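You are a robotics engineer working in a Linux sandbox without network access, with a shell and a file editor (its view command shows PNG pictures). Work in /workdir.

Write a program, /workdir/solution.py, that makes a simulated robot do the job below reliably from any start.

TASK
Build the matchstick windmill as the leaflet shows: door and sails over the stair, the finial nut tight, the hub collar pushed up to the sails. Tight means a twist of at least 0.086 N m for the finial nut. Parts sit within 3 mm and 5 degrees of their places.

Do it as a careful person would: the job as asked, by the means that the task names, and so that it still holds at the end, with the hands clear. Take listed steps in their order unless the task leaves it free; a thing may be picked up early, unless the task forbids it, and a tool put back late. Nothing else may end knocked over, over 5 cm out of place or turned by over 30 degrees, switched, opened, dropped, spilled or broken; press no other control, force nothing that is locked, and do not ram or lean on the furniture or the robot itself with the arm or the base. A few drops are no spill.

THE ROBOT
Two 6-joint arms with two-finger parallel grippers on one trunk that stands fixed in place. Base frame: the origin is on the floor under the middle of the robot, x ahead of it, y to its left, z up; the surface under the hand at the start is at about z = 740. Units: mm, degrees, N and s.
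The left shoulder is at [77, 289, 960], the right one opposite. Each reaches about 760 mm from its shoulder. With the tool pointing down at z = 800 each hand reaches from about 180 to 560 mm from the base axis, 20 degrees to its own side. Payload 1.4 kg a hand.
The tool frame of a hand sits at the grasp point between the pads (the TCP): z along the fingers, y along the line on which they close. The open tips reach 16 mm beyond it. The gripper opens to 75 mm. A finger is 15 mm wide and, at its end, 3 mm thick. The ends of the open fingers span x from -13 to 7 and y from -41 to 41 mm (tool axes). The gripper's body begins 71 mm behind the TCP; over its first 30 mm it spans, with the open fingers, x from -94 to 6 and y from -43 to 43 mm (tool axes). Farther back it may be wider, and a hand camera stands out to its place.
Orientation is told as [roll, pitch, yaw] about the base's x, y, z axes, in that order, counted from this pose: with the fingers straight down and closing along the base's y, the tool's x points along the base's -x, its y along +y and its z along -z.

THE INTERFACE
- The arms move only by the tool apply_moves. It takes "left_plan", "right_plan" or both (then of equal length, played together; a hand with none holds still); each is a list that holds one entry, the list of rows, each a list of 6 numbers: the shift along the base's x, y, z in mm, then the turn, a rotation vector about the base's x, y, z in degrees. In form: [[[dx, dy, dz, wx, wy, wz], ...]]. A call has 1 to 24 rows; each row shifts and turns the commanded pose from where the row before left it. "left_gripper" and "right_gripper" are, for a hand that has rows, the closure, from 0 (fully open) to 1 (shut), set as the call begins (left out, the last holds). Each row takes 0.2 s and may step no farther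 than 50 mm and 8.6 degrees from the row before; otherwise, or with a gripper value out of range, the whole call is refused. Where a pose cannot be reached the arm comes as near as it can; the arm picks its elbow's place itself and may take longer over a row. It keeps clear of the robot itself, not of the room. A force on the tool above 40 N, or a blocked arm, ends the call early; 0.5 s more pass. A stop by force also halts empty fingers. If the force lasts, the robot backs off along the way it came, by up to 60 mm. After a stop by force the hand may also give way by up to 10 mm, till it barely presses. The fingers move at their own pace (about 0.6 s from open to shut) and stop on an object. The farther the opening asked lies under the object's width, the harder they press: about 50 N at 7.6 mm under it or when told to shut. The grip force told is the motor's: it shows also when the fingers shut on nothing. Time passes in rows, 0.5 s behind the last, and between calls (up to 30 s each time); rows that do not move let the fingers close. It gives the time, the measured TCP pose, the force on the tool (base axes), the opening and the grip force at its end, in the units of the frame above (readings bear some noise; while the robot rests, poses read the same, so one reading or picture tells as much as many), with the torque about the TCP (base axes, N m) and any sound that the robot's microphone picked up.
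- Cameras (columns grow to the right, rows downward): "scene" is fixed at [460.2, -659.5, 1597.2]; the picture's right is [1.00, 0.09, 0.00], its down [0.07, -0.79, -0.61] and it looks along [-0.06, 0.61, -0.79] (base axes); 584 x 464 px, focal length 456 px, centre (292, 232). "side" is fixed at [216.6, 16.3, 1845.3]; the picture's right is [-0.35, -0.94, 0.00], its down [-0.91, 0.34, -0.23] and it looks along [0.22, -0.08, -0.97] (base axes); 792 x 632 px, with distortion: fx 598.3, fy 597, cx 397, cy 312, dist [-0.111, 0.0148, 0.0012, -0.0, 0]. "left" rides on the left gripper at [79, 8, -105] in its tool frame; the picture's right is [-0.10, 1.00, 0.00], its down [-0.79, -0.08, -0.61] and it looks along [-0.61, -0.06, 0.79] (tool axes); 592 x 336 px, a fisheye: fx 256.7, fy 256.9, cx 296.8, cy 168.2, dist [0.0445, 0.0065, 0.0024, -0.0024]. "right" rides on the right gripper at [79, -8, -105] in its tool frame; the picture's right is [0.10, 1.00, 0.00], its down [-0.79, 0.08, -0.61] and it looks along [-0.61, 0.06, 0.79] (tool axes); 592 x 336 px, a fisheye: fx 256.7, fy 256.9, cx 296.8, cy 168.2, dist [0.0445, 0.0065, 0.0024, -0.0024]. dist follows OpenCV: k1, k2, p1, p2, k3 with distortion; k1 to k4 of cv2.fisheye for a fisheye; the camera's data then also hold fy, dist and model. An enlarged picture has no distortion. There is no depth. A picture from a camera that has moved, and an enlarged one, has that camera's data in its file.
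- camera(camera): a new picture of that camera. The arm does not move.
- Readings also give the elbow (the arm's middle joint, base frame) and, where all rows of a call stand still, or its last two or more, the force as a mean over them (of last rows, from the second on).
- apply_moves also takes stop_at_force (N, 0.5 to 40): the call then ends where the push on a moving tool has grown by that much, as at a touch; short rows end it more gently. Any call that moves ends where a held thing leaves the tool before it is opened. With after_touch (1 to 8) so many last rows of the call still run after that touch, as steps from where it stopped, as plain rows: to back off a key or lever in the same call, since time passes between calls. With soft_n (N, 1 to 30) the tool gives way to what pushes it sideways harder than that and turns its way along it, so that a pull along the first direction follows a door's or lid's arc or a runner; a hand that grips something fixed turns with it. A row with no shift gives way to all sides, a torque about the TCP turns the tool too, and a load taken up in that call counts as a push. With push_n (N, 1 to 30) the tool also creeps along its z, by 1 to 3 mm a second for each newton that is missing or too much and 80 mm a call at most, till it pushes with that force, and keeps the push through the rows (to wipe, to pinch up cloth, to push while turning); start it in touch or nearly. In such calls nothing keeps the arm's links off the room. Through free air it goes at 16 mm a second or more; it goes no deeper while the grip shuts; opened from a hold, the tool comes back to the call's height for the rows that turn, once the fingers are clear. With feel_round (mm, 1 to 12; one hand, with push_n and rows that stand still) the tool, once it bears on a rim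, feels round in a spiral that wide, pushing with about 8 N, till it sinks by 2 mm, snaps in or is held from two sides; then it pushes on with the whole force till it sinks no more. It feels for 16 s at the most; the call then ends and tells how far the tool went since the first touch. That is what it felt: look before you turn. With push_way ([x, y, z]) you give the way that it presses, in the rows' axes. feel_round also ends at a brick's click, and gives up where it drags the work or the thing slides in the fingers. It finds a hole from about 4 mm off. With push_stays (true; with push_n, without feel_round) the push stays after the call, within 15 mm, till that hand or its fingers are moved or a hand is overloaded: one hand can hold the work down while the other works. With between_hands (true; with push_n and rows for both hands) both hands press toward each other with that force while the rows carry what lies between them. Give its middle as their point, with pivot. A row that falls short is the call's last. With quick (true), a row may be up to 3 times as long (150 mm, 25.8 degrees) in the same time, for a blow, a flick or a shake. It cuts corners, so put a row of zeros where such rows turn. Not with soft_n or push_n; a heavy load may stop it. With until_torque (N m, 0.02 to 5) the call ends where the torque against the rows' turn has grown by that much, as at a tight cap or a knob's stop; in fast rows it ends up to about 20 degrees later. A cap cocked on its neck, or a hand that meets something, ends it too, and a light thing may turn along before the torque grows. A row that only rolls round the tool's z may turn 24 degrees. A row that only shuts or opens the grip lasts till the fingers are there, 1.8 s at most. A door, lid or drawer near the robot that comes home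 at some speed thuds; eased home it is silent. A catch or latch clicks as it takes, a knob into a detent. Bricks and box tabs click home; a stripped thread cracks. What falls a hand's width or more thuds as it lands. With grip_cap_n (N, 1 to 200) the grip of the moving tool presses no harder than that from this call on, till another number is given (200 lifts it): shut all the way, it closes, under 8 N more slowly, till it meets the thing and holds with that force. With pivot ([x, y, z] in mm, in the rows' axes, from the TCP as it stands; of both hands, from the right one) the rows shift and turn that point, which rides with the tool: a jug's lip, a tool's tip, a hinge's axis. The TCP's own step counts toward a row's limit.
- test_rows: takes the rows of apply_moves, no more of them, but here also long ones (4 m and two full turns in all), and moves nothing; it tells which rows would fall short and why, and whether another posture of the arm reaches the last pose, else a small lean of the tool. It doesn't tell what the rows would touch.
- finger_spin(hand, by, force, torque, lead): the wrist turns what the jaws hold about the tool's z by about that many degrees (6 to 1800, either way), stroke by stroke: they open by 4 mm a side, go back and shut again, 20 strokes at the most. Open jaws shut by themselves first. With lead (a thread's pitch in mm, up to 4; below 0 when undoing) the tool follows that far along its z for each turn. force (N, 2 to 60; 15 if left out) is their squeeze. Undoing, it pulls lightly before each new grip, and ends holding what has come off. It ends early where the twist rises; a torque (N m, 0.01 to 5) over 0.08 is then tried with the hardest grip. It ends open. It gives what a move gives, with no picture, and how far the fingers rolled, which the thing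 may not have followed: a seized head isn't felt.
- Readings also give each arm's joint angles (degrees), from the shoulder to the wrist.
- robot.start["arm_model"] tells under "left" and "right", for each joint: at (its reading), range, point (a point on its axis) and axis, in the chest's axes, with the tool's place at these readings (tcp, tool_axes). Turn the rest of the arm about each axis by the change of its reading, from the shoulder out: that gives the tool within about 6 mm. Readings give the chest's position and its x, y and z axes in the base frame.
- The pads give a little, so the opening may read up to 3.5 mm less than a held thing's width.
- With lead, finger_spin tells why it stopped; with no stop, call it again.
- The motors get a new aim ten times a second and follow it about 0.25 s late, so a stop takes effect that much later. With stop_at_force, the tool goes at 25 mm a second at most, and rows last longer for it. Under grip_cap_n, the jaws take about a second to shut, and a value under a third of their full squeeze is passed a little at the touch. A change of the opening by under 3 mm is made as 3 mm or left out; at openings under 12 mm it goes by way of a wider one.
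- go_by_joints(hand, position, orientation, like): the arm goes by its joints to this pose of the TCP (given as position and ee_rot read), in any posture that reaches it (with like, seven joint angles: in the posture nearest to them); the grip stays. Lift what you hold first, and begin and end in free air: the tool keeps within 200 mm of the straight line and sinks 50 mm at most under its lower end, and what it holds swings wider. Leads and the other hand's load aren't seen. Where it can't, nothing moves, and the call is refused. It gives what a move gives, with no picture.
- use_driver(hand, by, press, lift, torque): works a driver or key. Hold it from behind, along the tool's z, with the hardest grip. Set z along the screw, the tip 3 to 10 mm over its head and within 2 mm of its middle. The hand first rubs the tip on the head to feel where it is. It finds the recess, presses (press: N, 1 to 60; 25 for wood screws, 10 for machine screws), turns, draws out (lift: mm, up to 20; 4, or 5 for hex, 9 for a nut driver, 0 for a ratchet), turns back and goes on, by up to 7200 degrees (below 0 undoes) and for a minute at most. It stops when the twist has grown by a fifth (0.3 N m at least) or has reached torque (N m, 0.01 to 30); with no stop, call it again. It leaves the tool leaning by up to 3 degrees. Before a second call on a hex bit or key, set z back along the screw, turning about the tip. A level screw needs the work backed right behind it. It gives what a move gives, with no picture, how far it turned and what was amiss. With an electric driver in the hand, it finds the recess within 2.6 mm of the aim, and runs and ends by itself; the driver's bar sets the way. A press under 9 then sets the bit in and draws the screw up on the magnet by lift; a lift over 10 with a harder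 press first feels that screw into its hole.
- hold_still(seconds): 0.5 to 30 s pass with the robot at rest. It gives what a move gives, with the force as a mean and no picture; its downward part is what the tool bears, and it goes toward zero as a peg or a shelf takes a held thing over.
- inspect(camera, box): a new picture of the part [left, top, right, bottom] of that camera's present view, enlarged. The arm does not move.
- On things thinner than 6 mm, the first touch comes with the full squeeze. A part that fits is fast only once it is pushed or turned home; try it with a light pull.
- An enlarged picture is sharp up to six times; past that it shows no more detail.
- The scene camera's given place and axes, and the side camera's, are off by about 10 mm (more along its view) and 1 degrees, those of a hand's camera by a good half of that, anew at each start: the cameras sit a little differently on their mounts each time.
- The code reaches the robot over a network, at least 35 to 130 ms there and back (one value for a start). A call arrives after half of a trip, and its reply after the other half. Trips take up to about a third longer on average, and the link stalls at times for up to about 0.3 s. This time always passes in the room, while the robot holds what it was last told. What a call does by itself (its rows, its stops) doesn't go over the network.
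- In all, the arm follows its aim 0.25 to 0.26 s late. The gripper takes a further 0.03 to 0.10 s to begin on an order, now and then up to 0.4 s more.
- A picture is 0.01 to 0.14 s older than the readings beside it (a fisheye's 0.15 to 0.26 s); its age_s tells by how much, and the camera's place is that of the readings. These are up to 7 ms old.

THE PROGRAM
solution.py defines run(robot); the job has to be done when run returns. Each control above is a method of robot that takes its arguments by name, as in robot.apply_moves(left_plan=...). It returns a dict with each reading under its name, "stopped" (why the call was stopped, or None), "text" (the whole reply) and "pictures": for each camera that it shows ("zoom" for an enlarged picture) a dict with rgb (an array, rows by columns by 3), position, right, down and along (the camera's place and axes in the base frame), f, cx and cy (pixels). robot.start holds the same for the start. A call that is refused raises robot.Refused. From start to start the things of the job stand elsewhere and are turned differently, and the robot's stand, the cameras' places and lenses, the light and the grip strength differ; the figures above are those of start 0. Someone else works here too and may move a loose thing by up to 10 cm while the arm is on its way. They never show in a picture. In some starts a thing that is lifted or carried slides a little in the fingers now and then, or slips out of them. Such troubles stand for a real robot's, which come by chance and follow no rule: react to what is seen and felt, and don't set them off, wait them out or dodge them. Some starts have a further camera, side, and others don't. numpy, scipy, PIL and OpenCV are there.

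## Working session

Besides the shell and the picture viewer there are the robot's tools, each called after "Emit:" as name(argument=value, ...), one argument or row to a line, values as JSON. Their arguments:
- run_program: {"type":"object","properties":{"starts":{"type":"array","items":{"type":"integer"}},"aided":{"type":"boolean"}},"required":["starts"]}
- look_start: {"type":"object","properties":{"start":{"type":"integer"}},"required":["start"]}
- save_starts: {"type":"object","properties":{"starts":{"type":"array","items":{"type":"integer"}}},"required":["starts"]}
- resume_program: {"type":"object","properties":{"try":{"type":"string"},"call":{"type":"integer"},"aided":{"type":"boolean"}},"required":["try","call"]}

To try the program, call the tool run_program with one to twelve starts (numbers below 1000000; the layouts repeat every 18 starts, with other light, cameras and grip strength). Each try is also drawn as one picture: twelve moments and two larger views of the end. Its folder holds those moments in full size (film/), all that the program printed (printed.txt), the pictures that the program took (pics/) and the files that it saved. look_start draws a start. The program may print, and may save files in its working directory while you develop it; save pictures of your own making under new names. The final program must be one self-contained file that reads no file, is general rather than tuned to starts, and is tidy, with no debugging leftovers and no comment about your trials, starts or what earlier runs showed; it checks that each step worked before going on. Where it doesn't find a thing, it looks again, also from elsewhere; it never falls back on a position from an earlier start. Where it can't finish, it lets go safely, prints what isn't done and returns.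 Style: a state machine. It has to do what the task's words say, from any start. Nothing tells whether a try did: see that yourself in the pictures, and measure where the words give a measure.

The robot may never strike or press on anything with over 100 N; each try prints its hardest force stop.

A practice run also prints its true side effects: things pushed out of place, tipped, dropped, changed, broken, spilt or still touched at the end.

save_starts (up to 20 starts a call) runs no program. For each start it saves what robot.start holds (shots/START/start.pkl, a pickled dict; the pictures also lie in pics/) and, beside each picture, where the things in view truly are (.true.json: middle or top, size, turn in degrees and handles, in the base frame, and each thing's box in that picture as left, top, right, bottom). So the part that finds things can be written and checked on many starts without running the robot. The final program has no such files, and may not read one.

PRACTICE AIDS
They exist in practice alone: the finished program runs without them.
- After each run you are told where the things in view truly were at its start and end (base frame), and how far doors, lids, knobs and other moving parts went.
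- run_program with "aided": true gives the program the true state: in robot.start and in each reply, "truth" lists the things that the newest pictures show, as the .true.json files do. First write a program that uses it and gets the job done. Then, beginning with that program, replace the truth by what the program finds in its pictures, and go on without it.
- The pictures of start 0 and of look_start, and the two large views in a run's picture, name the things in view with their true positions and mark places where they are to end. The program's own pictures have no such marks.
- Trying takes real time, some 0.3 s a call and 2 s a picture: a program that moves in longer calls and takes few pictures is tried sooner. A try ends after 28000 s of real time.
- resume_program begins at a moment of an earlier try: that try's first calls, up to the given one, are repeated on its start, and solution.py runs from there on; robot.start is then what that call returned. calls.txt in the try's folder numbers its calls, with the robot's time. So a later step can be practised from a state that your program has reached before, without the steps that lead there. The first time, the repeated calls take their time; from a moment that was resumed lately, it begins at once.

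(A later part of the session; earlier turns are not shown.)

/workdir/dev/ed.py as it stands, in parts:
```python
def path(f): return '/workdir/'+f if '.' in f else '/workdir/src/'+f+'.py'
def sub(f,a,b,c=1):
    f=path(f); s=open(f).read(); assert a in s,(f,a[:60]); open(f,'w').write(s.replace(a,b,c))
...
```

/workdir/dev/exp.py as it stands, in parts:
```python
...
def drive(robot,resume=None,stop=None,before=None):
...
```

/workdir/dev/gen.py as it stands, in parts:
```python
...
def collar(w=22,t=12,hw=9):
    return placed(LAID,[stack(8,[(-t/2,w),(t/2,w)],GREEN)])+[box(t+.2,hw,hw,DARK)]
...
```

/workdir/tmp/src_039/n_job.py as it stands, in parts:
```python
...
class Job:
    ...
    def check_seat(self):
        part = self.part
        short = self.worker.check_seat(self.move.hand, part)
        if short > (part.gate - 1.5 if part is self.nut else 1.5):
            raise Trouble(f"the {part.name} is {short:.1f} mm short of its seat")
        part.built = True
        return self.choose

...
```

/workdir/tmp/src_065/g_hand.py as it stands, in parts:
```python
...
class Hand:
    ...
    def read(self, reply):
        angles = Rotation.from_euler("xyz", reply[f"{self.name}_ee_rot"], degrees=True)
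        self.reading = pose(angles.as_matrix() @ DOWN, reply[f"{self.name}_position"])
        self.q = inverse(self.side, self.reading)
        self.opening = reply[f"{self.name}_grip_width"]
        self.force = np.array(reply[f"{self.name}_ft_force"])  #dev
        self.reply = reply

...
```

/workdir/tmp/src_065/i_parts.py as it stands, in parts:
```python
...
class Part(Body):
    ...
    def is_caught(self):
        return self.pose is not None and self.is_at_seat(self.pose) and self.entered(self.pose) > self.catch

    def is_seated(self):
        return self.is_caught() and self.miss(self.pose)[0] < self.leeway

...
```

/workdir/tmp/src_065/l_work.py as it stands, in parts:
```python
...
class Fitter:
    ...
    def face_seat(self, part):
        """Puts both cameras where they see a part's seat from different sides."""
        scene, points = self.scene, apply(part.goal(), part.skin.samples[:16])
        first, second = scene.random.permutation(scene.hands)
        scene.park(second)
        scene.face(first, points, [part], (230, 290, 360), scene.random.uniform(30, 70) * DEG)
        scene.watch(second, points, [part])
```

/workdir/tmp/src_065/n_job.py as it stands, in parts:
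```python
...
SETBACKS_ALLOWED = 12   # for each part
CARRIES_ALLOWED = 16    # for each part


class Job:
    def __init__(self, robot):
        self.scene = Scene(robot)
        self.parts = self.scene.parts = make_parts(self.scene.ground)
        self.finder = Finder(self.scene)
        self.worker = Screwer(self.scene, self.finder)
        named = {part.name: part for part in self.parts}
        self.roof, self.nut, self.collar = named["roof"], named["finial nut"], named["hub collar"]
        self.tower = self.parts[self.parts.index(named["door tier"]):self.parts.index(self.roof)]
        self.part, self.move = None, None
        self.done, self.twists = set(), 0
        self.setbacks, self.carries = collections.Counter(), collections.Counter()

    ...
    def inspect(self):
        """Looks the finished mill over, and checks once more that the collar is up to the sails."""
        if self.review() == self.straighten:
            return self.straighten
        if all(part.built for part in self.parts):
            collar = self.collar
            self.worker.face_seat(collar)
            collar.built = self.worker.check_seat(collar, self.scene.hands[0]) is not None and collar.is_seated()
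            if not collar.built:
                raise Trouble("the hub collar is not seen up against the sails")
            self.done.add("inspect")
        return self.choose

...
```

```bash
cd /workdir/dev && export OMP_NUM_THREADS=1 OPENBLAS_NUM_THREADS=1 && python3 - <<'E'
from ed import *
sub('n_job','''CARRIES_ALLOWED = 16    # for each part
''','''CARRIES_ALLOWED = 16    # for each part
COLLAR_GAP = 0.7        # a wider gap between the collar and the sails calls for another push
''')
sub('n_job','self.done, self.twists = set(), 0','self.done, self.twists, self.last_pushes = set(), 0, 0')
sub('n_job','''            collar = self.collar
            self.worker.face_seat(collar)
            collar.built = self.worker.check_seat(collar, self.scene.hands[0]) is not None and collar.is_seated()
''','''            self.part = collar = self.collar
            self.worker.face_seat(collar)
            short = self.worker.check_seat(collar, self.scene.hands[0])
            if short is not None and short > COLLAR_GAP and collar.is_caught() and self.last_pushes < 2:
                self.last_pushes += 1
                return self.nudge
            collar.built = short is not None and collar.is_seated()
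''')
E
cd ..; ls runs/065_start155/ck | tail -5; cat > solution.py <<'E'
import sys,glob; sys.path.insert(0,'/workdir/dev')
from exp import *
import n_job
n_job.COLLAR_GAP=-5
def run(robot):
    drive(robot,resume=('065_start155',int(open('/workdir/tmp/n').read()),))
E
ls runs/065_start155/ck | grep inspect | cut -c1-4 | sed 's/^0*//' > tmp/n; cat tmp/n; grep -n "def is_caught" -A8 src/i_parts.py
```

```text
0826_nudge.pkl
0843_accept.pkl
0843_inspect.pkl
0856_finish.pkl
lens.pkl
843
206:    def is_caught(self):
207-        return self.pose is not None and self.is_at_seat(self.pose) and self.entered(self.pose) > self.catch
208-
209-    def is_seated(self):
210-        return self.is_caught() and self.miss(self.pose)[0] < self.leeway
211-
212-    def is_at_seat(self, at):
213-        """Whether a pose lies on the last stretch of the way to the seat."""
214-        short, aside = self.miss(inv(self.skew()) @ at) if self.guide.built else (np.inf, np.inf)
```

Emit:
resume_program(
  try="065_start155",
  call=843,
)

```text
start 155: the program ran to its end; ended at 1825 s after 76 calls; force stops 0; side effects: none; picture: runs/069_start155/film.png
truly, at the start (base frame, mm): door tier middle [497.0, 390.0, 772.0], turned -151.0 degrees; wide tier middle [355.0, 206.0, 772.0], turned -162.0 degrees; mill gallery middle [315.0, 429.0, 765.0], turned 24.0 degrees; medium tier middle [430.0, 591.0, 772.0], turned 26.0 degrees; narrow tier middle [597.0, 499.0, 772.0], turned -130.0 degrees; door stair middle [363.0, 294.0, 758.0], turned 45.0 degrees; mill head middle [489.0, 113.0, 781.0], turned -35.0 degrees; mill roof middle [319.0, -198.0, 759.0], turned 39.0 degrees; tail vane middle [543.0, -135.0, 778.0], turned -90.0 degrees; wind shaft middle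 [400.0, 90.0, 760.0], turned -90.0 degrees; sail arm middle [529.0, -35.0, 764.0], turned 24.0 degrees; sail arm middle [374.0, -45.0, 818.0], turned -10.0 degrees; hub collar middle [374.0, -140.0, 763.0], turned -90.0 degrees; finial nut middle [675.0, -82.0, 748.0], turned 175.0 degrees; rubbing cork middle [319.0, -332.0, 771.0], turned -90.0 degrees; burnisher middle [389.0, -332.0, 779.0], turned -90.0 degrees
truly, at the end (base frame, mm): door tier middle [499.0, 230.0, 784.0], turned -92.0 degrees; wide tier middle [499.0, 230.0, 814.0], turned 1.0 degrees; mill gallery middle [499.0, 230.0, 838.0], turned -177.0 degrees; medium tier middle [499.0, 230.0, 862.0], turned 3.0 degrees; narrow tier middle [500.0, 230.0, 892.0], turned -179.0 degrees; door stair middle [451.0, 231.0, 770.0], turned -91.0 degrees; mill head middle [507.0, 230.0, 931.0], turned -89.0 degrees; mill roof middle [500.0, 230.0, 939.0], turned -178.0 degrees; tail vane middle [542.0, 231.0, 941.0], turned -89.0 degrees; wind shaft middle [456.0, 230.0, 916.0], turned -89.0 degrees; sail arm middle [450.0, 230.0, 915.0], turned -90.0 degrees; sail arm middle [443.0, 230.0, 915.0], turned 1.0 degrees; hub collar middle [434.0, 229.0, 914.0], turned -179.0 degrees; finial nut middle [500.0, 230.0, 962.0], turned 149.0 degrees; rubbing cork middle [319.0, -332.0, 771.0], turned -90.0 degrees; wax tin middle [319.0, -412.0, 760.0], turned -90.0 degrees
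the windmill is built
calls 919 2053s
```

```bash
cd /workdir && export OMP_NUM_THREADS=1 OPENBLAS_NUM_THREADS=1 && grep "==\|seat\|!!\|force" runs/069_start155/log.txt | cut -c1-120; python3 build.py solution.py && wc -l solution.py && cp solution.py tmp/final_070.py && rm -rf tmp/src_070 && cp -r src tmp/src_070 && grep -n "#dev\|note(\|open(\|pickle\|truth" solution.py; diff tmp/final_066.py solution.py
```

```text
843 == accept hub collar 1904s
843 == inspect hub collar 1904s
854  seat 0.2 aside 2.0 abs [1.0 -1.0 -2.8|0.2 -2.7 0.5]
854 == nudge hub collar 1934s
862  seat 0.3 aside 1.9 abs [1.0 -0.8 -2.7|-0.3 -2.6 0.0]
870  seat 0.3 aside 1.9 abs [1.1 -0.8 -2.8|-0.6 -2.2 -0.1]
871 == accept hub collar 1963s
871 == inspect hub collar 1963s
885  seat -0.0 aside 2.1 abs [1.2 -1.2 -3.1|0.3 -3.1 0.2]
885 == nudge hub collar 1990s
892  seat 0.1 aside 2.0 abs [1.0 -0.6 -2.9|-0.6 -2.6 -0.4]
900  seat 0.2 aside 2.0 abs [1.1 -0.6 -2.8|-0.5 -2.1 -0.1]
901 == accept hub collar 2019s
901 == inspect hub collar 2019s
916  seat -0.1 aside 2.2 abs [1.1 -1.0 -3.1|0.2 -2.0 0.1]
916 == finish hub collar 2047s
unused names: []
unused members: []
long lines: 0 lines 3584
3584 solution.py
1316a1317
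> FARTHEST_GROUND = 720.0
1686,1687c1687,1691
<     def ground_in(self, view):
<         """The outline in a view of the green ground and, roughly, its middle in the room; or None."""
---
>     def ground_in(self, view, whole=True):
>         """The outline in a view of the green ground and, roughly, its middle in the room; or None.
> 
>         The leaflet has drawings of the ground too; being high over the mat, they seem to lie out of reach.
>         """
1693c1697
<             if len(outline) > 80 and view.shows(outline).all():
---
>             if len(outline) > 80 and (view.shows(outline).all() or not whole):
1698c1702
<                 if unlike < least:
---
>                 if unlike < least and norm(middle) < FARTHEST_GROUND:
1710c1714
<                 found = hand.mount_known and self.ground_in(hand.picture(point, 330))
---
>                 found = hand.mount_known and self.ground_in(hand.picture(point, 330), whole=False)
1730a1735
>         supposed = self.board.pose
1736a1742
>             self.set_board(supposed)
3320a3327
> COLLAR_GAP = 0.7        # a wider gap between the collar and the sails calls for another push
3333c3340
<         self.done, self.twists = set(), 0
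---
>         self.done, self.twists, self.last_pushes = set(), 0, 0
3508c3515
<             collar = self.collar
---
>             self.part = collar = self.collar
3510c3517,3521
<             collar.built = self.worker.check_seat(collar, self.scene.hands[0]) is not None and collar.is_seated()
---
>             short = self.worker.check_seat(collar, self.scene.hands[0])
>             if short is not None and short > COLLAR_GAP and collar.is_caught() and self.last_pushes < 2:
>                 self.last_pushes += 1
>                 return self.nudge
>             collar.built = short is not None and collar.is_seated()
```

Emit:
run_program(
  starts=[300,301,302,303,304,305,306,307,308,309],
)

```text
start 300: the program ran to its end; ended at 1357 s after 685 calls; force stops 1, the hardest at 40 N; side effects: none; picture: runs/070_start300/film.png
truly, at the start (base frame, mm): door tier middle [588.0, 494.0, 772.0], turned -99.0 degrees; wide tier middle [334.0, 125.0, 772.0], turned -72.0 degrees; mill gallery middle [307.0, 399.0, 763.0], turned 11.0 degrees; medium tier middle [473.0, 527.0, 772.0], turned -1.0 degrees; narrow tier middle [416.0, 409.0, 772.0], turned 32.0 degrees; door stair middle [365.0, 235.0, 758.0], turned 53.0 degrees; mill head middle [590.0, -15.0, 781.0], turned 56.0 degrees; mill roof middle [557.0, -169.0, 763.0], turned 179.0 degrees; tail vane middle [543.0, -235.0, 778.0], turned -90.0 degrees; wind shaft middle [400.0, -10.0, 760.0], turned -90.0 degrees; sail arm middle [402.0, -218.0, 764.0], turned 85.0 degrees; sail arm middle [374.0, -145.0, 818.0], turned -99.0 degrees; hub collar middle [374.0, -240.0, 763.0], turned -90.0 degrees; finial nut middle [425.0, -121.0, 761.0], turned -111.0 degrees; rubbing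 cork middle [319.0, -432.0, 771.0], turned -90.0 degrees; burnisher middle [389.0, -432.0, 779.0], turned -90.0 degrees
truly, at the end (base frame, mm): door tier middle [499.0, 130.0, 784.0], turned -88.0 degrees; wide tier middle [499.0, 130.0, 814.0], turned 2.0 degrees; mill gallery middle [500.0, 129.0, 838.0], turned -178.0 degrees; medium tier middle [500.0, 129.0, 862.0], turned 0.0 degrees; narrow tier middle [499.0, 129.0, 892.0], turned 90.0 degrees; door stair middle [451.0, 130.0, 770.0], turned -91.0 degrees; mill head middle [507.0, 130.0, 931.0], turned -89.0 degrees; mill roof middle [499.0, 130.0, 939.0], turned -177.0 degrees; tail vane middle [564.0, -252.0, 755.0], turned 167.0 degrees; wind shaft middle [400.0, -10.0, 760.0], turned -90.0 degrees; sail arm middle [402.0, -218.0, 764.0], turned 85.0 degrees; sail arm middle [374.0, -145.0, 818.0], turned 171.0 degrees; hub collar middle [374.0, -240.0, 763.0], turned -90.0 degrees; finial nut middle [499.0, 130.0, 962.0], turned -94.0 degrees; rubbing cork middle [319.0, -432.0, 771.0], turned -90.0 degrees; burnisher middle [389.0, -432.0, 779.0], turned -90.0 degrees
setback: the left arm was stopped: stopped in row 6 (left hand): the held thing left the tool; the commanded pose is now the measured one
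setback: no hand can take the tail vane to its place
setback: no hand can take the tail vane to its place
setback: no hand can take the tail vane to its place
setback: no hand can take the tail vane to its place
setback: no hand can take the tail vane to its place
setback: no hand can take the tail vane to its place
setback: no hand can take the tail vane to its place
setback: no hand can take the tail vane to its place
setback: no hand can take the tail vane to its place
setback: no hand can take the tail vane to its place
setback: no hand can take the tail vane to its place
setback: no hand can take the tail vane to its place
setback: no hand can take the tail vane to its place
not done: the tail vane is not on; the wind shaft is not on; the red sail is not on; the blue sail is not on; the hub collar is not on

start 301: the program ran to its end; ended at 1653 s after 849 calls; force stops 0; side effects: none; picture: runs/070_start301/film.png
truly, at the start (base frame, mm): door tier middle [535.0, 192.0, 772.0], turned 157.0 degrees; wide tier middle [307.0, 519.0, 768.0], turned -30.0 degrees; mill gallery middle [306.0, 371.0, 766.0], turned 160.0 degrees; medium tier middle [335.0, 217.0, 772.0], turned 25.0 degrees; narrow tier middle [440.0, 278.0, 772.0], turned 59.0 degrees; door stair middle [406.0, 360.0, 758.0], turned -32.0 degrees; mill head middle [276.0, 101.0, 781.0], turned -7.0 degrees; mill roof middle [529.0, -160.0, 763.0], turned 149.0 degrees; tail vane middle [493.0, -285.0, 778.0], turned -90.0 degrees; wind shaft middle [351.0, -60.0, 760.0], turned -90.0 degrees; sail arm middle [327.0, -93.0, 764.0], turned -176.0 degrees; sail arm middle [324.0, -195.0, 818.0], turned -15.0 degrees; hub collar middle [324.0, -290.0, 763.0], turned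 -90.0 degrees; finial nut middle [257.0, -54.0, 749.0], turned 120.0 degrees; mill ground middle [439.0, 80.0, 763.0], turned -90.0 degrees; windmill kit board middle [424.0, 80.0, 759.0], turned -90.0 degrees
truly, at the end (base frame, mm): door tier middle [449.0, 80.0, 784.0], turned -91.0 degrees; wide tier middle [449.0, 80.0, 814.0], turned 1.0 degrees; mill gallery middle [449.0, 81.0, 838.0], turned -88.0 degrees; medium tier middle [450.0, 81.0, 862.0], turned 1.0 degrees; narrow tier middle [450.0, 81.0, 892.0], turned 89.0 degrees; door stair middle [401.0, 81.0, 770.0], turned -90.0 degrees; mill head middle [457.0, 81.0, 931.0], turned -92.0 degrees; mill roof middle [450.0, 81.0, 939.0], turned 88.0 degrees; tail vane middle [492.0, 80.0, 941.0], turned -92.0 degrees; wind shaft middle [406.0, 82.0, 916.0], turned -90.0 degrees; sail arm middle [400.0, 82.0, 915.0], turned 90.0 degrees; sail arm middle [393.0, 82.0, 915.0], turned 0.0 degrees; hub collar middle [383.0, 81.0, 914.0], turned -90.0 degrees; finial nut middle [450.0, 81.0, 962.0], turned -152.0 degrees; rubbing cork middle [269.0, -482.0, 771.0], turned -90.0 degrees; burnisher middle [339.0, -482.0, 779.0], turned -90.0 degrees
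the windmill is built

start 302: the program ran to its end; ended at 1821 s after 935 calls; force stops 0; side effects: none; picture: runs/070_start302/film.png
truly, at the start (base frame, mm): door tier middle [487.0, 297.0, 772.0], turned 38.0 degrees; wide tier middle [315.0, 620.0, 768.0], turned 30.0 degrees; mill gallery middle [435.0, 492.0, 766.0], turned 45.0 degrees; medium tier middle [254.0, 295.0, 772.0], turned 148.0 degrees; narrow tier middle [322.0, 449.0, 772.0], turned 103.0 degrees; door stair middle [334.0, 283.0, 758.0], turned 55.0 degrees; mill head middle [391.0, -124.0, 781.0], turned 171.0 degrees; mill roof middle [533.0, -105.0, 760.0], turned 150.0 degrees; tail vane middle [443.0, -185.0, 778.0], turned -90.0 degrees; wind shaft middle [300.0, 40.0, 760.0], turned -90.0 degrees; sail arm middle [217.0, -138.0, 752.0], turned -87.0 degrees; sail arm middle [274.0, -95.0, 818.0], turned -176.0 degrees; hub collar middle [274.0, -190.0, 763.0], turned -90.0 degrees; finial nut middle [495.0, 185.0, 761.0], turned 15.0 degrees; mill ground middle [389.0, 180.0, 763.0], turned -90.0 degrees; windmill kit board middle [374.0, 180.0, 759.0], turned -90.0 degrees
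truly, at the end (base frame, mm): door tier middle [399.0, 180.0, 784.0], turned -92.0 degrees; wide tier middle [399.0, 180.0, 814.0], turned -90.0 degrees; mill gallery middle [399.0, 180.0, 838.0], turned 0.0 degrees; medium tier middle [400.0, 181.0, 862.0], turned 0.0 degrees; narrow tier middle [400.0, 181.0, 892.0], turned 180.0 degrees; door stair middle [351.0, 180.0, 770.0], turned -90.0 degrees; mill head middle [408.0, 181.0, 931.0], turned -91.0 degrees; mill roof middle [400.0, 181.0, 939.0], turned 178.0 degrees; tail vane middle [442.0, 180.0, 941.0], turned -91.0 degrees; wind shaft middle [356.0, 182.0, 916.0], turned -91.0 degrees; sail arm middle [350.0, 182.0, 915.0], turned -91.0 degrees; sail arm middle [343.0, 182.0, 915.0], turned 0.0 degrees; hub collar middle [334.0, 182.0, 914.0], turned -91.0 degrees; finial nut middle [400.0, 181.0, 962.0], turned 136.0 degrees; rubbing cork middle [219.0, -382.0, 771.0], turned -90.0 degrees; burnisher middle [289.0, -382.0, 779.0], turned -90.0 degrees
the windmill is built

start 303: the program ran to its end; ended at 1827 s after 961 calls; force stops 0; side effects: none; picture: runs/070_start303/film.png
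truly, at the start (base frame, mm): door tier middle [642.0, 431.0, 768.0], turned 103.0 degrees; wide tier middle [342.0, 447.0, 772.0], turned -75.0 degrees; mill gallery middle [530.0, 365.0, 766.0], turned -180.0 degrees; medium tier middle [513.0, 482.0, 772.0], turned 79.0 degrees; narrow tier middle [412.0, 567.0, 767.0], turned -6.0 degrees; door stair middle [324.0, 235.0, 758.0], turned -115.0 degrees; mill head middle [380.0, -77.0, 781.0], turned -143.0 degrees; mill roof middle [637.0, -146.0, 759.0], turned -78.0 degrees; tail vane middle [543.0, -235.0, 778.0], turned -90.0 degrees; wind shaft middle [401.0, -10.0, 760.0], turned -90.0 degrees; sail arm middle [502.0, -191.0, 764.0], turned -171.0 degrees; sail arm middle [374.0, -145.0, 818.0], turned -150.0 degrees; hub collar middle [374.0, -240.0, 763.0], turned -90.0 degrees; finial nut middle [582.0, 9.0, 761.0], turned -167.0 degrees; rubbing cork middle [319.0, -432.0, 771.0], turned -90.0 degrees; burnisher middle [389.0, -432.0, 779.0], turned -90.0 degrees
truly, at the end (base frame, mm): door tier middle [499.0, 130.0, 784.0], turned -90.0 degrees; wide tier middle [500.0, 131.0, 814.0], turned -89.0 degrees; mill gallery middle [500.0, 130.0, 838.0], turned -179.0 degrees; medium tier middle [500.0, 130.0, 862.0], turned 1.0 degrees; narrow tier middle [501.0, 130.0, 892.0], turned -89.0 degrees; door stair middle [451.0, 130.0, 770.0], turned -90.0 degrees; mill head middle [508.0, 130.0, 931.0], turned -89.0 degrees; mill roof middle [501.0, 130.0, 939.0], turned -91.0 degrees; tail vane middle [543.0, 131.0, 941.0], turned -89.0 degrees; wind shaft middle [457.0, 130.0, 916.0], turned -91.0 degrees; sail arm middle [451.0, 130.0, 915.0], turned -91.0 degrees; sail arm middle [444.0, 130.0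, 915.0], turned -1.0 degrees; hub collar middle [434.0, 130.0, 914.0], turned -91.0 degrees; finial nut middle [501.0, 130.0, 962.0], turned 167.0 degrees; rubbing cork middle [319.0, -432.0, 771.0], turned -90.0 degrees; burnisher middle [389.0, -432.0, 779.0], turned -90.0 degrees
setback: something keeps the fingers from the finial nut
setback: the tail vane and its seat are not seen well
the windmill is built

start 304: the program ran to its end; ended at 1836 s after 975 calls; force stops 0; side effects: none; picture: runs/070_start304/film.png
truly, at the start (base frame, mm): door tier middle [293.0, 93.0, 772.0], turned -176.0 degrees; wide tier middle [524.0, 271.0, 772.0], turned 90.0 degrees; mill gallery middle [259.0, 451.0, 764.0], turned 8.0 degrees; medium tier middle [254.0, 234.0, 767.0], turned 151.0 degrees; narrow tier middle [542.0, 186.0, 772.0], turned -35.0 degrees; door stair middle [380.0, 521.0, 746.0], turned -104.0 degrees; mill head middle [469.0, -89.0, 781.0], turned 6.0 degrees; mill roof middle [566.0, -2.0, 763.0], turned 0.0 degrees; tail vane middle [493.0, -285.0, 778.0], turned -90.0 degrees; wind shaft middle [351.0, -60.0, 760.0], turned -90.0 degrees; sail arm middle [322.0, -363.0, 748.0], turned 10.0 degrees; sail arm middle [324.0, -195.0, 818.0], turned -130.0 degrees; hub collar middle [324.0, -290.0, 763.0], turned -90.0 degrees; finial nut middle [250.0, -102.0, 752.0], turned -149.0 degrees; windmill kit board middle [424.0, 80.0, 759.0], turned -90.0 degrees; mill ground middle [439.0, 80.0, 763.0], turned -90.0 degrees
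truly, at the end (base frame, mm): door tier middle [449.0, 81.0, 784.0], turned -91.0 degrees; wide tier middle [449.0, 81.0, 814.0], turned 91.0 degrees; mill gallery middle [450.0, 80.0, 838.0], turned -180.0 degrees; medium tier middle [450.0, 81.0, 862.0], turned 0.0 degrees; narrow tier middle [450.0, 81.0, 892.0], turned -90.0 degrees; door stair middle [401.0, 80.0, 770.0], turned -90.0 degrees; mill head middle [458.0, 81.0, 931.0], turned -91.0 degrees; mill roof middle [451.0, 81.0, 939.0], turned -2.0 degrees; tail vane middle [492.0, 80.0, 941.0], turned -91.0 degrees; wind shaft middle [406.0, 81.0, 916.0], turned -90.0 degrees; sail arm middle [400.0, 81.0, 915.0], turned -90.0 degrees; sail arm middle [393.0, 81.0, 915.0], turned 0.0 degrees; hub collar middle [384.0, 81.0, 914.0], turned 90.0 degrees; finial nut middle [450.0, 81.0, 962.0], turned -31.0 degrees; rubbing cork middle [269.0, -482.0, 771.0], turned -90.0 degrees; burnisher middle [339.0, -482.0, 779.0], turned -90.0 degrees
setback: the tail vane and its seat are not seen well
setback: the tail vane and its seat are not seen well
the windmill is built

start 305: the program ran to its end; ended at 1816 s after 952 calls; force stops 0; side effects: none; picture: runs/070_start305/film.png
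truly, at the start (base frame, mm): door tier middle [329.0, -15.0, 772.0], turned 130.0 degrees; wide tier middle [479.0, 442.0, 772.0], turned -175.0 degrees; mill gallery middle [573.0, 173.0, 766.0], turned -76.0 degrees; medium tier middle [494.0, 306.0, 772.0], turned -15.0 degrees; narrow tier middle [392.0, 283.0, 772.0], turned 114.0 degrees; door stair middle [442.0, 167.0, 758.0], turned -170.0 degrees; mill head middle [514.0, -278.0, 781.0], turned -102.0 degrees; mill roof middle [515.0, -140.0, 763.0], turned 64.0 degrees; tail vane middle [543.0, -335.0, 778.0], turned -90.0 degrees; wind shaft middle [400.0, -110.0, 760.0], turned -90.0 degrees; sail arm middle [647.0, -223.0, 743.0], turned 95.0 degrees; sail arm middle [374.0, -245.0, 818.0], turned 79.0 degrees; hub collar middle [374.0, -340.0, 763.0], turned -90.0 degrees; finial nut middle [473.0, -342.0, 761.0], turned -85.0 degrees; windmill kit board middle [474.0, 30.0, 759.0], turned -90.0 degrees; mill ground middle [489.0, 30.0, 763.0], turned -90.0 degrees
truly, at the end (base frame, mm): door tier middle [499.0, 30.0, 784.0], turned -88.0 degrees; wide tier middle [499.0, 30.0, 814.0], turned -177.0 degrees; mill gallery middle [500.0, 29.0, 838.0], turned -87.0 degrees; medium tier middle [500.0, 29.0, 862.0], turned 3.0 degrees; narrow tier middle [500.0, 29.0, 892.0], turned 92.0 degrees; door stair middle [452.0, 30.0, 770.0], turned -90.0 degrees; mill head middle [508.0, 30.0, 931.0], turned -88.0 degrees; mill roof middle [501.0, 30.0, 939.0], turned 94.0 degrees; tail vane middle [543.0, 31.0, 941.0], turned -88.0 degrees; wind shaft middle [457.0, 29.0, 916.0], turned -90.0 degrees; sail arm middle [451.0, 29.0, 915.0], turned -90.0 degrees; sail arm middle [444.0, 29.0, 915.0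], turned 1.0 degrees; hub collar middle [434.0, 28.0, 914.0], turned -90.0 degrees; finial nut middle [501.0, 30.0, 962.0], turned -168.0 degrees; rubbing cork middle [319.0, -532.0, 771.0], turned -90.0 degrees; burnisher middle [389.0, -532.0, 779.0], turned -90.0 degrees
setback: the blue sail is not seen in the hand
the windmill is built

start 306: the program ran to its end; ended at 2036 s after 1087 calls; force stops 0; side effects: none; picture: runs/070_start306/film.png
truly, at the start (base frame, mm): door tier middle [522.0, 294.0, 772.0], turned -36.0 degrees; wide tier middle [306.0, 31.0, 768.0], turned -115.0 degrees; mill gallery middle [343.0, 188.0, 766.0], turned 92.0 degrees; medium tier middle [562.0, 138.0, 772.0], turned -32.0 degrees; narrow tier middle [513.0, 434.0, 772.0], turned -128.0 degrees; door stair middle [599.0, 263.0, 758.0], turned -99.0 degrees; mill head middle [529.0, -172.0, 781.0], turned -40.0 degrees; mill roof middle [594.0, -401.0, 759.0], turned 0.0 degrees; tail vane middle [543.0, -335.0, 778.0], turned -90.0 degrees; wind shaft middle [400.0, -110.0, 760.0], turned -90.0 degrees; sail arm middle [493.0, -302.0, 764.0], turned -94.0 degrees; sail arm middle [374.0, -245.0, 818.0], turned 178.0 degrees; hub collar middle [374.0, -340.0, 763.0], turned -90.0 degrees; finial nut middle [557.0, -95.0, 761.0], turned -7.0 degrees; rubbing cork middle [319.0, -532.0, 771.0], turned -90.0 degrees; burnisher middle [389.0, -532.0, 779.0], turned -90.0 degrees
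truly, at the end (base frame, mm): door tier middle [499.0, 30.0, 784.0], turned -92.0 degrees; wide tier middle [499.0, 30.0, 814.0], turned -91.0 degrees; mill gallery middle [500.0, 30.0, 838.0], turned 89.0 degrees; medium tier middle [500.0, 30.0, 862.0], turned -1.0 degrees; narrow tier middle [500.0, 30.0, 892.0], turned -91.0 degrees; door stair middle [452.0, 30.0, 770.0], turned -90.0 degrees; mill head middle [508.0, 29.0, 931.0], turned -90.0 degrees; mill roof middle [500.0, 29.0, 939.0], turned 2.0 degrees; tail vane middle [542.0, 29.0, 941.0], turned -91.0 degrees; wind shaft middle [456.0, 30.0, 916.0], turned -91.0 degrees; sail arm middle [450.0, 30.0, 915.0], turned -90.0 degrees; sail arm middle [443.0, 30.0, 915.0], turned -1.0 degrees; hub collar middle [434.0, 30.0, 914.0], turned -91.0 degrees; finial nut middle [500.0, 29.0, 962.0], turned -145.0 degrees; rubbing cork middle [319.0, -532.0, 771.0], turned -90.0 degrees; burnisher middle [389.0, -532.0, 779.0], turned -90.0 degrees
setback: the left arm was stopped: stopped in row 8 (left hand): the held thing left the tool; the commanded pose is now the measured one
setback: the hub collar does not go on
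the windmill is built

start 307: the program ran to its end; ended at 1793 s after 976 calls; force stops 0; side effects: none; picture: runs/070_start307/film.png
truly, at the start (base frame, mm): door tier middle [329.0, 268.0, 772.0], turned -16.0 degrees; wide tier middle [306.0, 130.0, 768.0], turned -59.0 degrees; mill gallery middle [566.0, 171.0, 766.0], turned -178.0 degrees; medium tier middle [455.0, 230.0, 772.0], turned 174.0 degrees; narrow tier middle [514.0, 413.0, 772.0], turned -40.0 degrees; door stair middle [347.0, 380.0, 758.0], turned 103.0 degrees; mill head middle [306.0, -56.0, 778.0], turned 100.0 degrees; mill roof middle [363.0, -163.0, 763.0], turned -71.0 degrees; tail vane middle [543.0, -335.0, 778.0], turned -90.0 degrees; wind shaft middle [401.0, -110.0, 760.0], turned -90.0 degrees; sail arm middle [539.0, -220.0, 764.0], turned -11.0 degrees; sail arm middle [374.0, -245.0, 818.0], turned -6.0 degrees; hub collar middle [374.0, -340.0, 763.0], turned -90.0 degrees; finial nut middle [467.0, -102.0, 761.0], turned 18.0 degrees; windmill kit board middle [474.0, 30.0, 759.0], turned -90.0 degrees; mill ground middle [489.0, 30.0, 763.0], turned -90.0 degrees
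truly, at the end (base frame, mm): door tier middle [499.0, 30.0, 784.0], turned -88.0 degrees; wide tier middle [499.0, 31.0, 814.0], turned 2.0 degrees; mill gallery middle [499.0, 31.0, 838.0], turned -178.0 degrees; medium tier middle [500.0, 31.0, 862.0], turned 180.0 degrees; narrow tier middle [500.0, 31.0, 892.0], turned -1.0 degrees; door stair middle [451.0, 30.0, 770.0], turned -91.0 degrees; mill head middle [508.0, 31.0, 931.0], turned -91.0 degrees; mill roof middle [500.0, 31.0, 939.0], turned 1.0 degrees; tail vane middle [542.0, 30.0, 941.0], turned -91.0 degrees; wind shaft middle [456.0, 32.0, 916.0], turned -90.0 degrees; sail arm middle [450.0, 32.0, 915.0], turned 89.0 degrees; sail arm middle [443.0, 32.0, 915.0], turned -1.0 degrees; hub collar middle [434.0, 31.0, 914.0], turned 89.0 degrees; finial nut middle [500.0, 31.0, 962.0], turned -148.0 degrees; rubbing cork middle [319.0, -532.0, 771.0], turned -90.0 degrees; burnisher middle [389.0, -532.0, 779.0], turned -90.0 degrees
the windmill is built

start 308: the program ran to its end; ended at 2019 s after 1004 calls; force stops 0; side effects: none; picture: runs/070_start308/film.png
truly, at the start (base frame, mm): door tier middle [506.0, 104.0, 772.0], turned 84.0 degrees; wide tier middle [346.0, 259.0, 772.0], turned -177.0 degrees; mill gallery middle [335.0, 486.0, 766.0], turned 75.0 degrees; medium tier middle [246.0, 42.0, 772.0], turned 73.0 degrees; narrow tier middle [228.0, 516.0, 768.0], turned 51.0 degrees; door stair middle [273.0, 356.0, 758.0], turned 97.0 degrees; mill head middle [210.0, -70.0, 778.0], turned 155.0 degrees; mill roof middle [464.0, -168.0, 763.0], turned -134.0 degrees; tail vane middle [443.0, -285.0, 778.0], turned -90.0 degrees; wind shaft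 middle [300.0, -60.0, 760.0], turned -90.0 degrees; sail arm middle [378.0, -171.0, 764.0], turned -56.0 degrees; sail arm middle [274.0, -195.0, 818.0], turned 5.0 degrees; hub collar middle [274.0, -290.0, 763.0], turned -90.0 degrees; finial nut middle [312.0, -169.0, 761.0], turned 15.0 degrees; mill ground middle [389.0, 80.0, 763.0], turned -90.0 degrees; windmill kit board middle [374.0, 80.0, 759.0], turned -90.0 degrees
truly, at the end (base frame, mm): door tier middle [399.0, 80.0, 784.0], turned -88.0 degrees; wide tier middle [399.0, 80.0, 814.0], turned 1.0 degrees; mill gallery middle [399.0, 80.0, 838.0], turned -90.0 degrees; medium tier middle [400.0, 79.0, 862.0], turned 0.0 degrees; narrow tier middle [400.0, 79.0, 892.0], turned -90.0 degrees; door stair middle [351.0, 80.0, 770.0], turned -91.0 degrees; mill head middle [408.0, 79.0, 931.0], turned -90.0 degrees; mill roof middle [400.0, 79.0, 939.0], turned -91.0 degrees; tail vane middle [442.0, 79.0, 941.0], turned -90.0 degrees; wind shaft middle [356.0, 79.0, 916.0], turned -90.0 degrees; sail arm middle [351.0, 79.0, 915.0], turned 90.0 degrees; sail arm middle [344.0, 79.0, 915.0], turned 0.0 degrees; hub collar middle [334.0, 79.0, 914.0], turned 90.0 degrees; finial nut middle [400.0, 79.0, 962.0], turned -153.0 degrees; burnisher middle [289.0, -482.0, 779.0], turned -90.0 degrees; rubbing cork middle [219.0, -482.0, 771.0], turned -90.0 degrees
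the windmill is built

start 309: the program ran to its end; ended at 1952 s after 955 calls; force stops 0; side effects: none; picture: runs/070_start309/film.png
truly, at the start (base frame, mm): door tier middle [480.0, 299.0, 772.0], turned 127.0 degrees; wide tier middle [256.0, 157.0, 772.0], turned 103.0 degrees; mill gallery middle [472.0, 484.0, 766.0], turned 152.0 degrees; medium tier middle [203.0, 431.0, 767.0], turned 104.0 degrees; narrow tier middle [278.0, 563.0, 772.0], turned -4.0 degrees; door stair middle [377.0, 392.0, 758.0], turned -152.0 degrees; mill head middle [343.0, -298.0, 760.0], turned -98.0 degrees; mill roof middle [452.0, -254.0, 759.0], turned 63.0 degrees; tail vane middle [443.0, -185.0, 778.0], turned -90.0 degrees; wind shaft middle [300.0, 40.0, 760.0], turned -90.0 degrees; sail arm middle [565.0, -173.0, 743.0], turned -101.0 degrees; sail arm middle [274.0, -95.0, 818.0], turned -165.0 degrees; hub collar middle [274.0, -190.0, 763.0], turned -90.0 degrees; finial nut middle [520.0, 175.0, 761.0], turned 122.0 degrees; mill ground middle [389.0, 180.0, 763.0], turned -90.0 degrees; windmill kit board middle [374.0, 180.0, 759.0], turned -90.0 degrees
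truly, at the end (base frame, mm): door tier middle [399.0, 180.0, 784.0], turned -88.0 degrees; wide tier middle [399.0, 180.0, 814.0], turned -177.0 degrees; mill gallery middle [400.0, 181.0, 838.0], turned -178.0 degrees; medium tier middle [400.0, 181.0, 862.0], turned -89.0 degrees; narrow tier middle [400.0, 181.0, 892.0], turned -89.0 degrees; door stair middle [351.0, 181.0, 770.0], turned -90.0 degrees; mill head middle [408.0, 181.0, 931.0], turned -89.0 degrees; mill roof middle [401.0, 181.0, 939.0], turned 88.0 degrees; tail vane middle [443.0, 182.0, 941.0], turned -89.0 degrees; wind shaft middle [357.0, 181.0, 916.0], turned -90.0 degrees; sail arm middle [351.0, 181.0, 915.0], turned 90.0 degrees; sail arm middle [344.0, 181.0, 915.0], turned 1.0 degrees; hub collar middle [334.0, 181.0, 914.0], turned 90.0 degrees; finial nut middle [401.0, 181.0, 962.0], turned 119.0 degrees; rubbing cork middle [219.0, -382.0, 771.0], turned -90.0 degrees; burnisher middle [289.0, -382.0, 779.0], turned -90.0 degrees
the windmill is built
```

```bash
cd /workdir; cmp solution.py tmp/final_070.py && echo same; grep -vn "apply_moves$\|inspect$\|go_by_joints$" runs/070_start300/calls.txt | cut -c1-200 | head -20; awk 'NR>=440{printf "%s:%s:%s ", $1, int($2), substr($4,1,2)}' runs/070_start300/calls.txt; echo; ls runs/070_start300/pics | grep png | sort -n | tail -130 | cut -d_ -f1 | tr '\n' ' '
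```

```text
same
440:779:ap 441:782:ap 442:782:in 443:782:in 444:788:ap 445:789:ap 446:791:ap 447:795:ap 448:801:ap 449:802:ap 450:802:in 451:802:in 452:803:ap 453:803:in 454:806:ap 455:808:ap 456:814:ap 457:815:ap 458:816:ap 459:820:ap 460:822:ap 461:830:ap 462:831:ap 463:832:ap 464:836:ap 465:838:ap 466:847:ap 467:848:ap 468:849:ap 469:853:ap 470:855:ap 471:855:in 472:858:ap 473:860:ap 474:865:ap 475:866:ap 476:867:ap 477:871:ap 478:873:ap 479:879:ap 480:880:ap 481:882:ap 482:885:ap 483:887:ap 484:896:ap 485:897:ap 486:898:ap 487:902:ap 488:904:ap 489:904:in 490:906:ap 491:908:ap 492:914:ap 493:915:ap 494:916:ap 495:920:ap 496:922:ap 497:929:ap 498:930:ap 499:932:ap 500:935:ap 501:938:ap 502:945:ap 503:946:ap 504:948:ap 505:951:ap 506:953:ap 507:953:in 508:956:ap 509:958:ap 510:963:ap 511:964:ap 512:966:ap 513:969:ap 514:971:ap 515:979:ap 516:980:ap 517:981:ap 518:985:ap 519:987:ap 520:995:ap 521:996:ap 522:998:ap 523:1001:ap 524:1003:ap 525:1003:in 526:1006:ap 527:1007:ap 528:1015:ap 529:1016:ap 530:1017:ap 531:1021:ap 532:1023:ap 533:1031:ap 534:1032:ap 535:1033:ap 536:1037:ap 537:1039:ap 538:1047:ap 539:1048:ap 540:1049:ap 541:1053:ap 542:1055:ap 543:1055:in 544:1057:ap 545:1059:ap 546:1065:ap 547:1066:go 548:1067:ap 549:1070:ap 550:1072:ap 551:1079:ap 552:1080:ap 553:1082:ap 554:1086:ap 555:1088:ap 556:1096:ap 557:1097:ap 558:1098:ap 559:1102:ap 560:1104:ap 561:1104:in 562:1106:ap 563:1108:ap 564:1115:ap 565:1116:ap 566:1117:ap 567:1121:ap 568:1123:ap 569:1124:ap 570:1133:ap 571:1133:ap 572:1135:ap 573:1139:ap 574:1141:ap 575:1149:ap 576:1150:ap 577:1151:ap 578:1155:ap 579:1157:ap 580:1157:in 581:1159:ap 582:1161:ap 583:1166:ap 584:1167:go 585:1168:ap 586:1169:ap 587:1171:ap 588:1171:in 589:1174:ap 590:1176:ap 591:1180:ap 592:1181:go 593:1181:ap 594:1183:ap 595:1185:ap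 596:1189:ap 597:1190:go 598:1191:ap 599:1193:ap 600:1195:ap 601:1199:ap 602:1205:ap 603:1206:ap 604:1210:ap 605:1215:ap 606:1215:in 607:1215:in 608:1222:ap 609:1224:ap 610:1228:ap 611:1233:ap 612:1234:ap 613:1234:in 614:1235:in 615:1239:ap 616:1241:ap 617:1244:ap 618:1244:in 619:1244:in 620:1248:ap 621:1248:in 622:1248:in 623:1252:ap 624:1252:in 625:1253:in 626:1258:ap 627:1258:in 628:1258:in 629:1261:ap 630:1263:ap 631:1263:in 632:1263:in 633:1269:ap 634:1274:ap 635:1276:ap 636:1279:ap 637:1284:ap 638:1284:in 639:1284:in 640:1290:ap 641:1293:ap 642:1293:in 643:1297:ap 644:1297:in 645:1298:in 646:1302:ap 647:1304:ap 648:1304:in 649:1305:in 650:1308:ap 651:1309:ap 652:1311:ap 653:1313:ap 654:1315:ap 655:1315:in 656:1317:go 657:1318:go 658:1319:go 659:1320:go 660:1322:go 661:1322:go 662:1324:go 663:1325:go 664:1327:go 665:1327:go 666:1329:go 667:1330:go 668:1332:go 669:1333:go 670:1334:go 671:1335:go 672:1337:go 673:1337:go 674:1339:go 675:1340:go 676:1342:go 677:1342:go 678:1344:go 679:1345:go 680:1347:go 681:1348:go 682:1350:ap 683:1351:ap 684:1353:ap 685:1357:ap 
220 224 225 232 233 235 236 240 241 243 244 247 248 254 258 261 262 264 265 271 272 274 275 278 279 284 288 292 293 294 296 297 303 304 306 307 310 311 316 321 324 330 334 339 347 348 352 353 354 358 362 366 371 372 377 382 383 384 386 387 395 396 398 399 402 403 407 408 413 415 420 425 429 433 434 435 436 438 439 443 444 446 447 450 451 457 458 463 468 469 470 473 474 481 482 488 489 496 497 499 518 538 557 576 594 613 633 641 660 661 667 668 673 674 676 677 679 680 682 683 686 687 693 694 697 699 700 703 704 711 
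```

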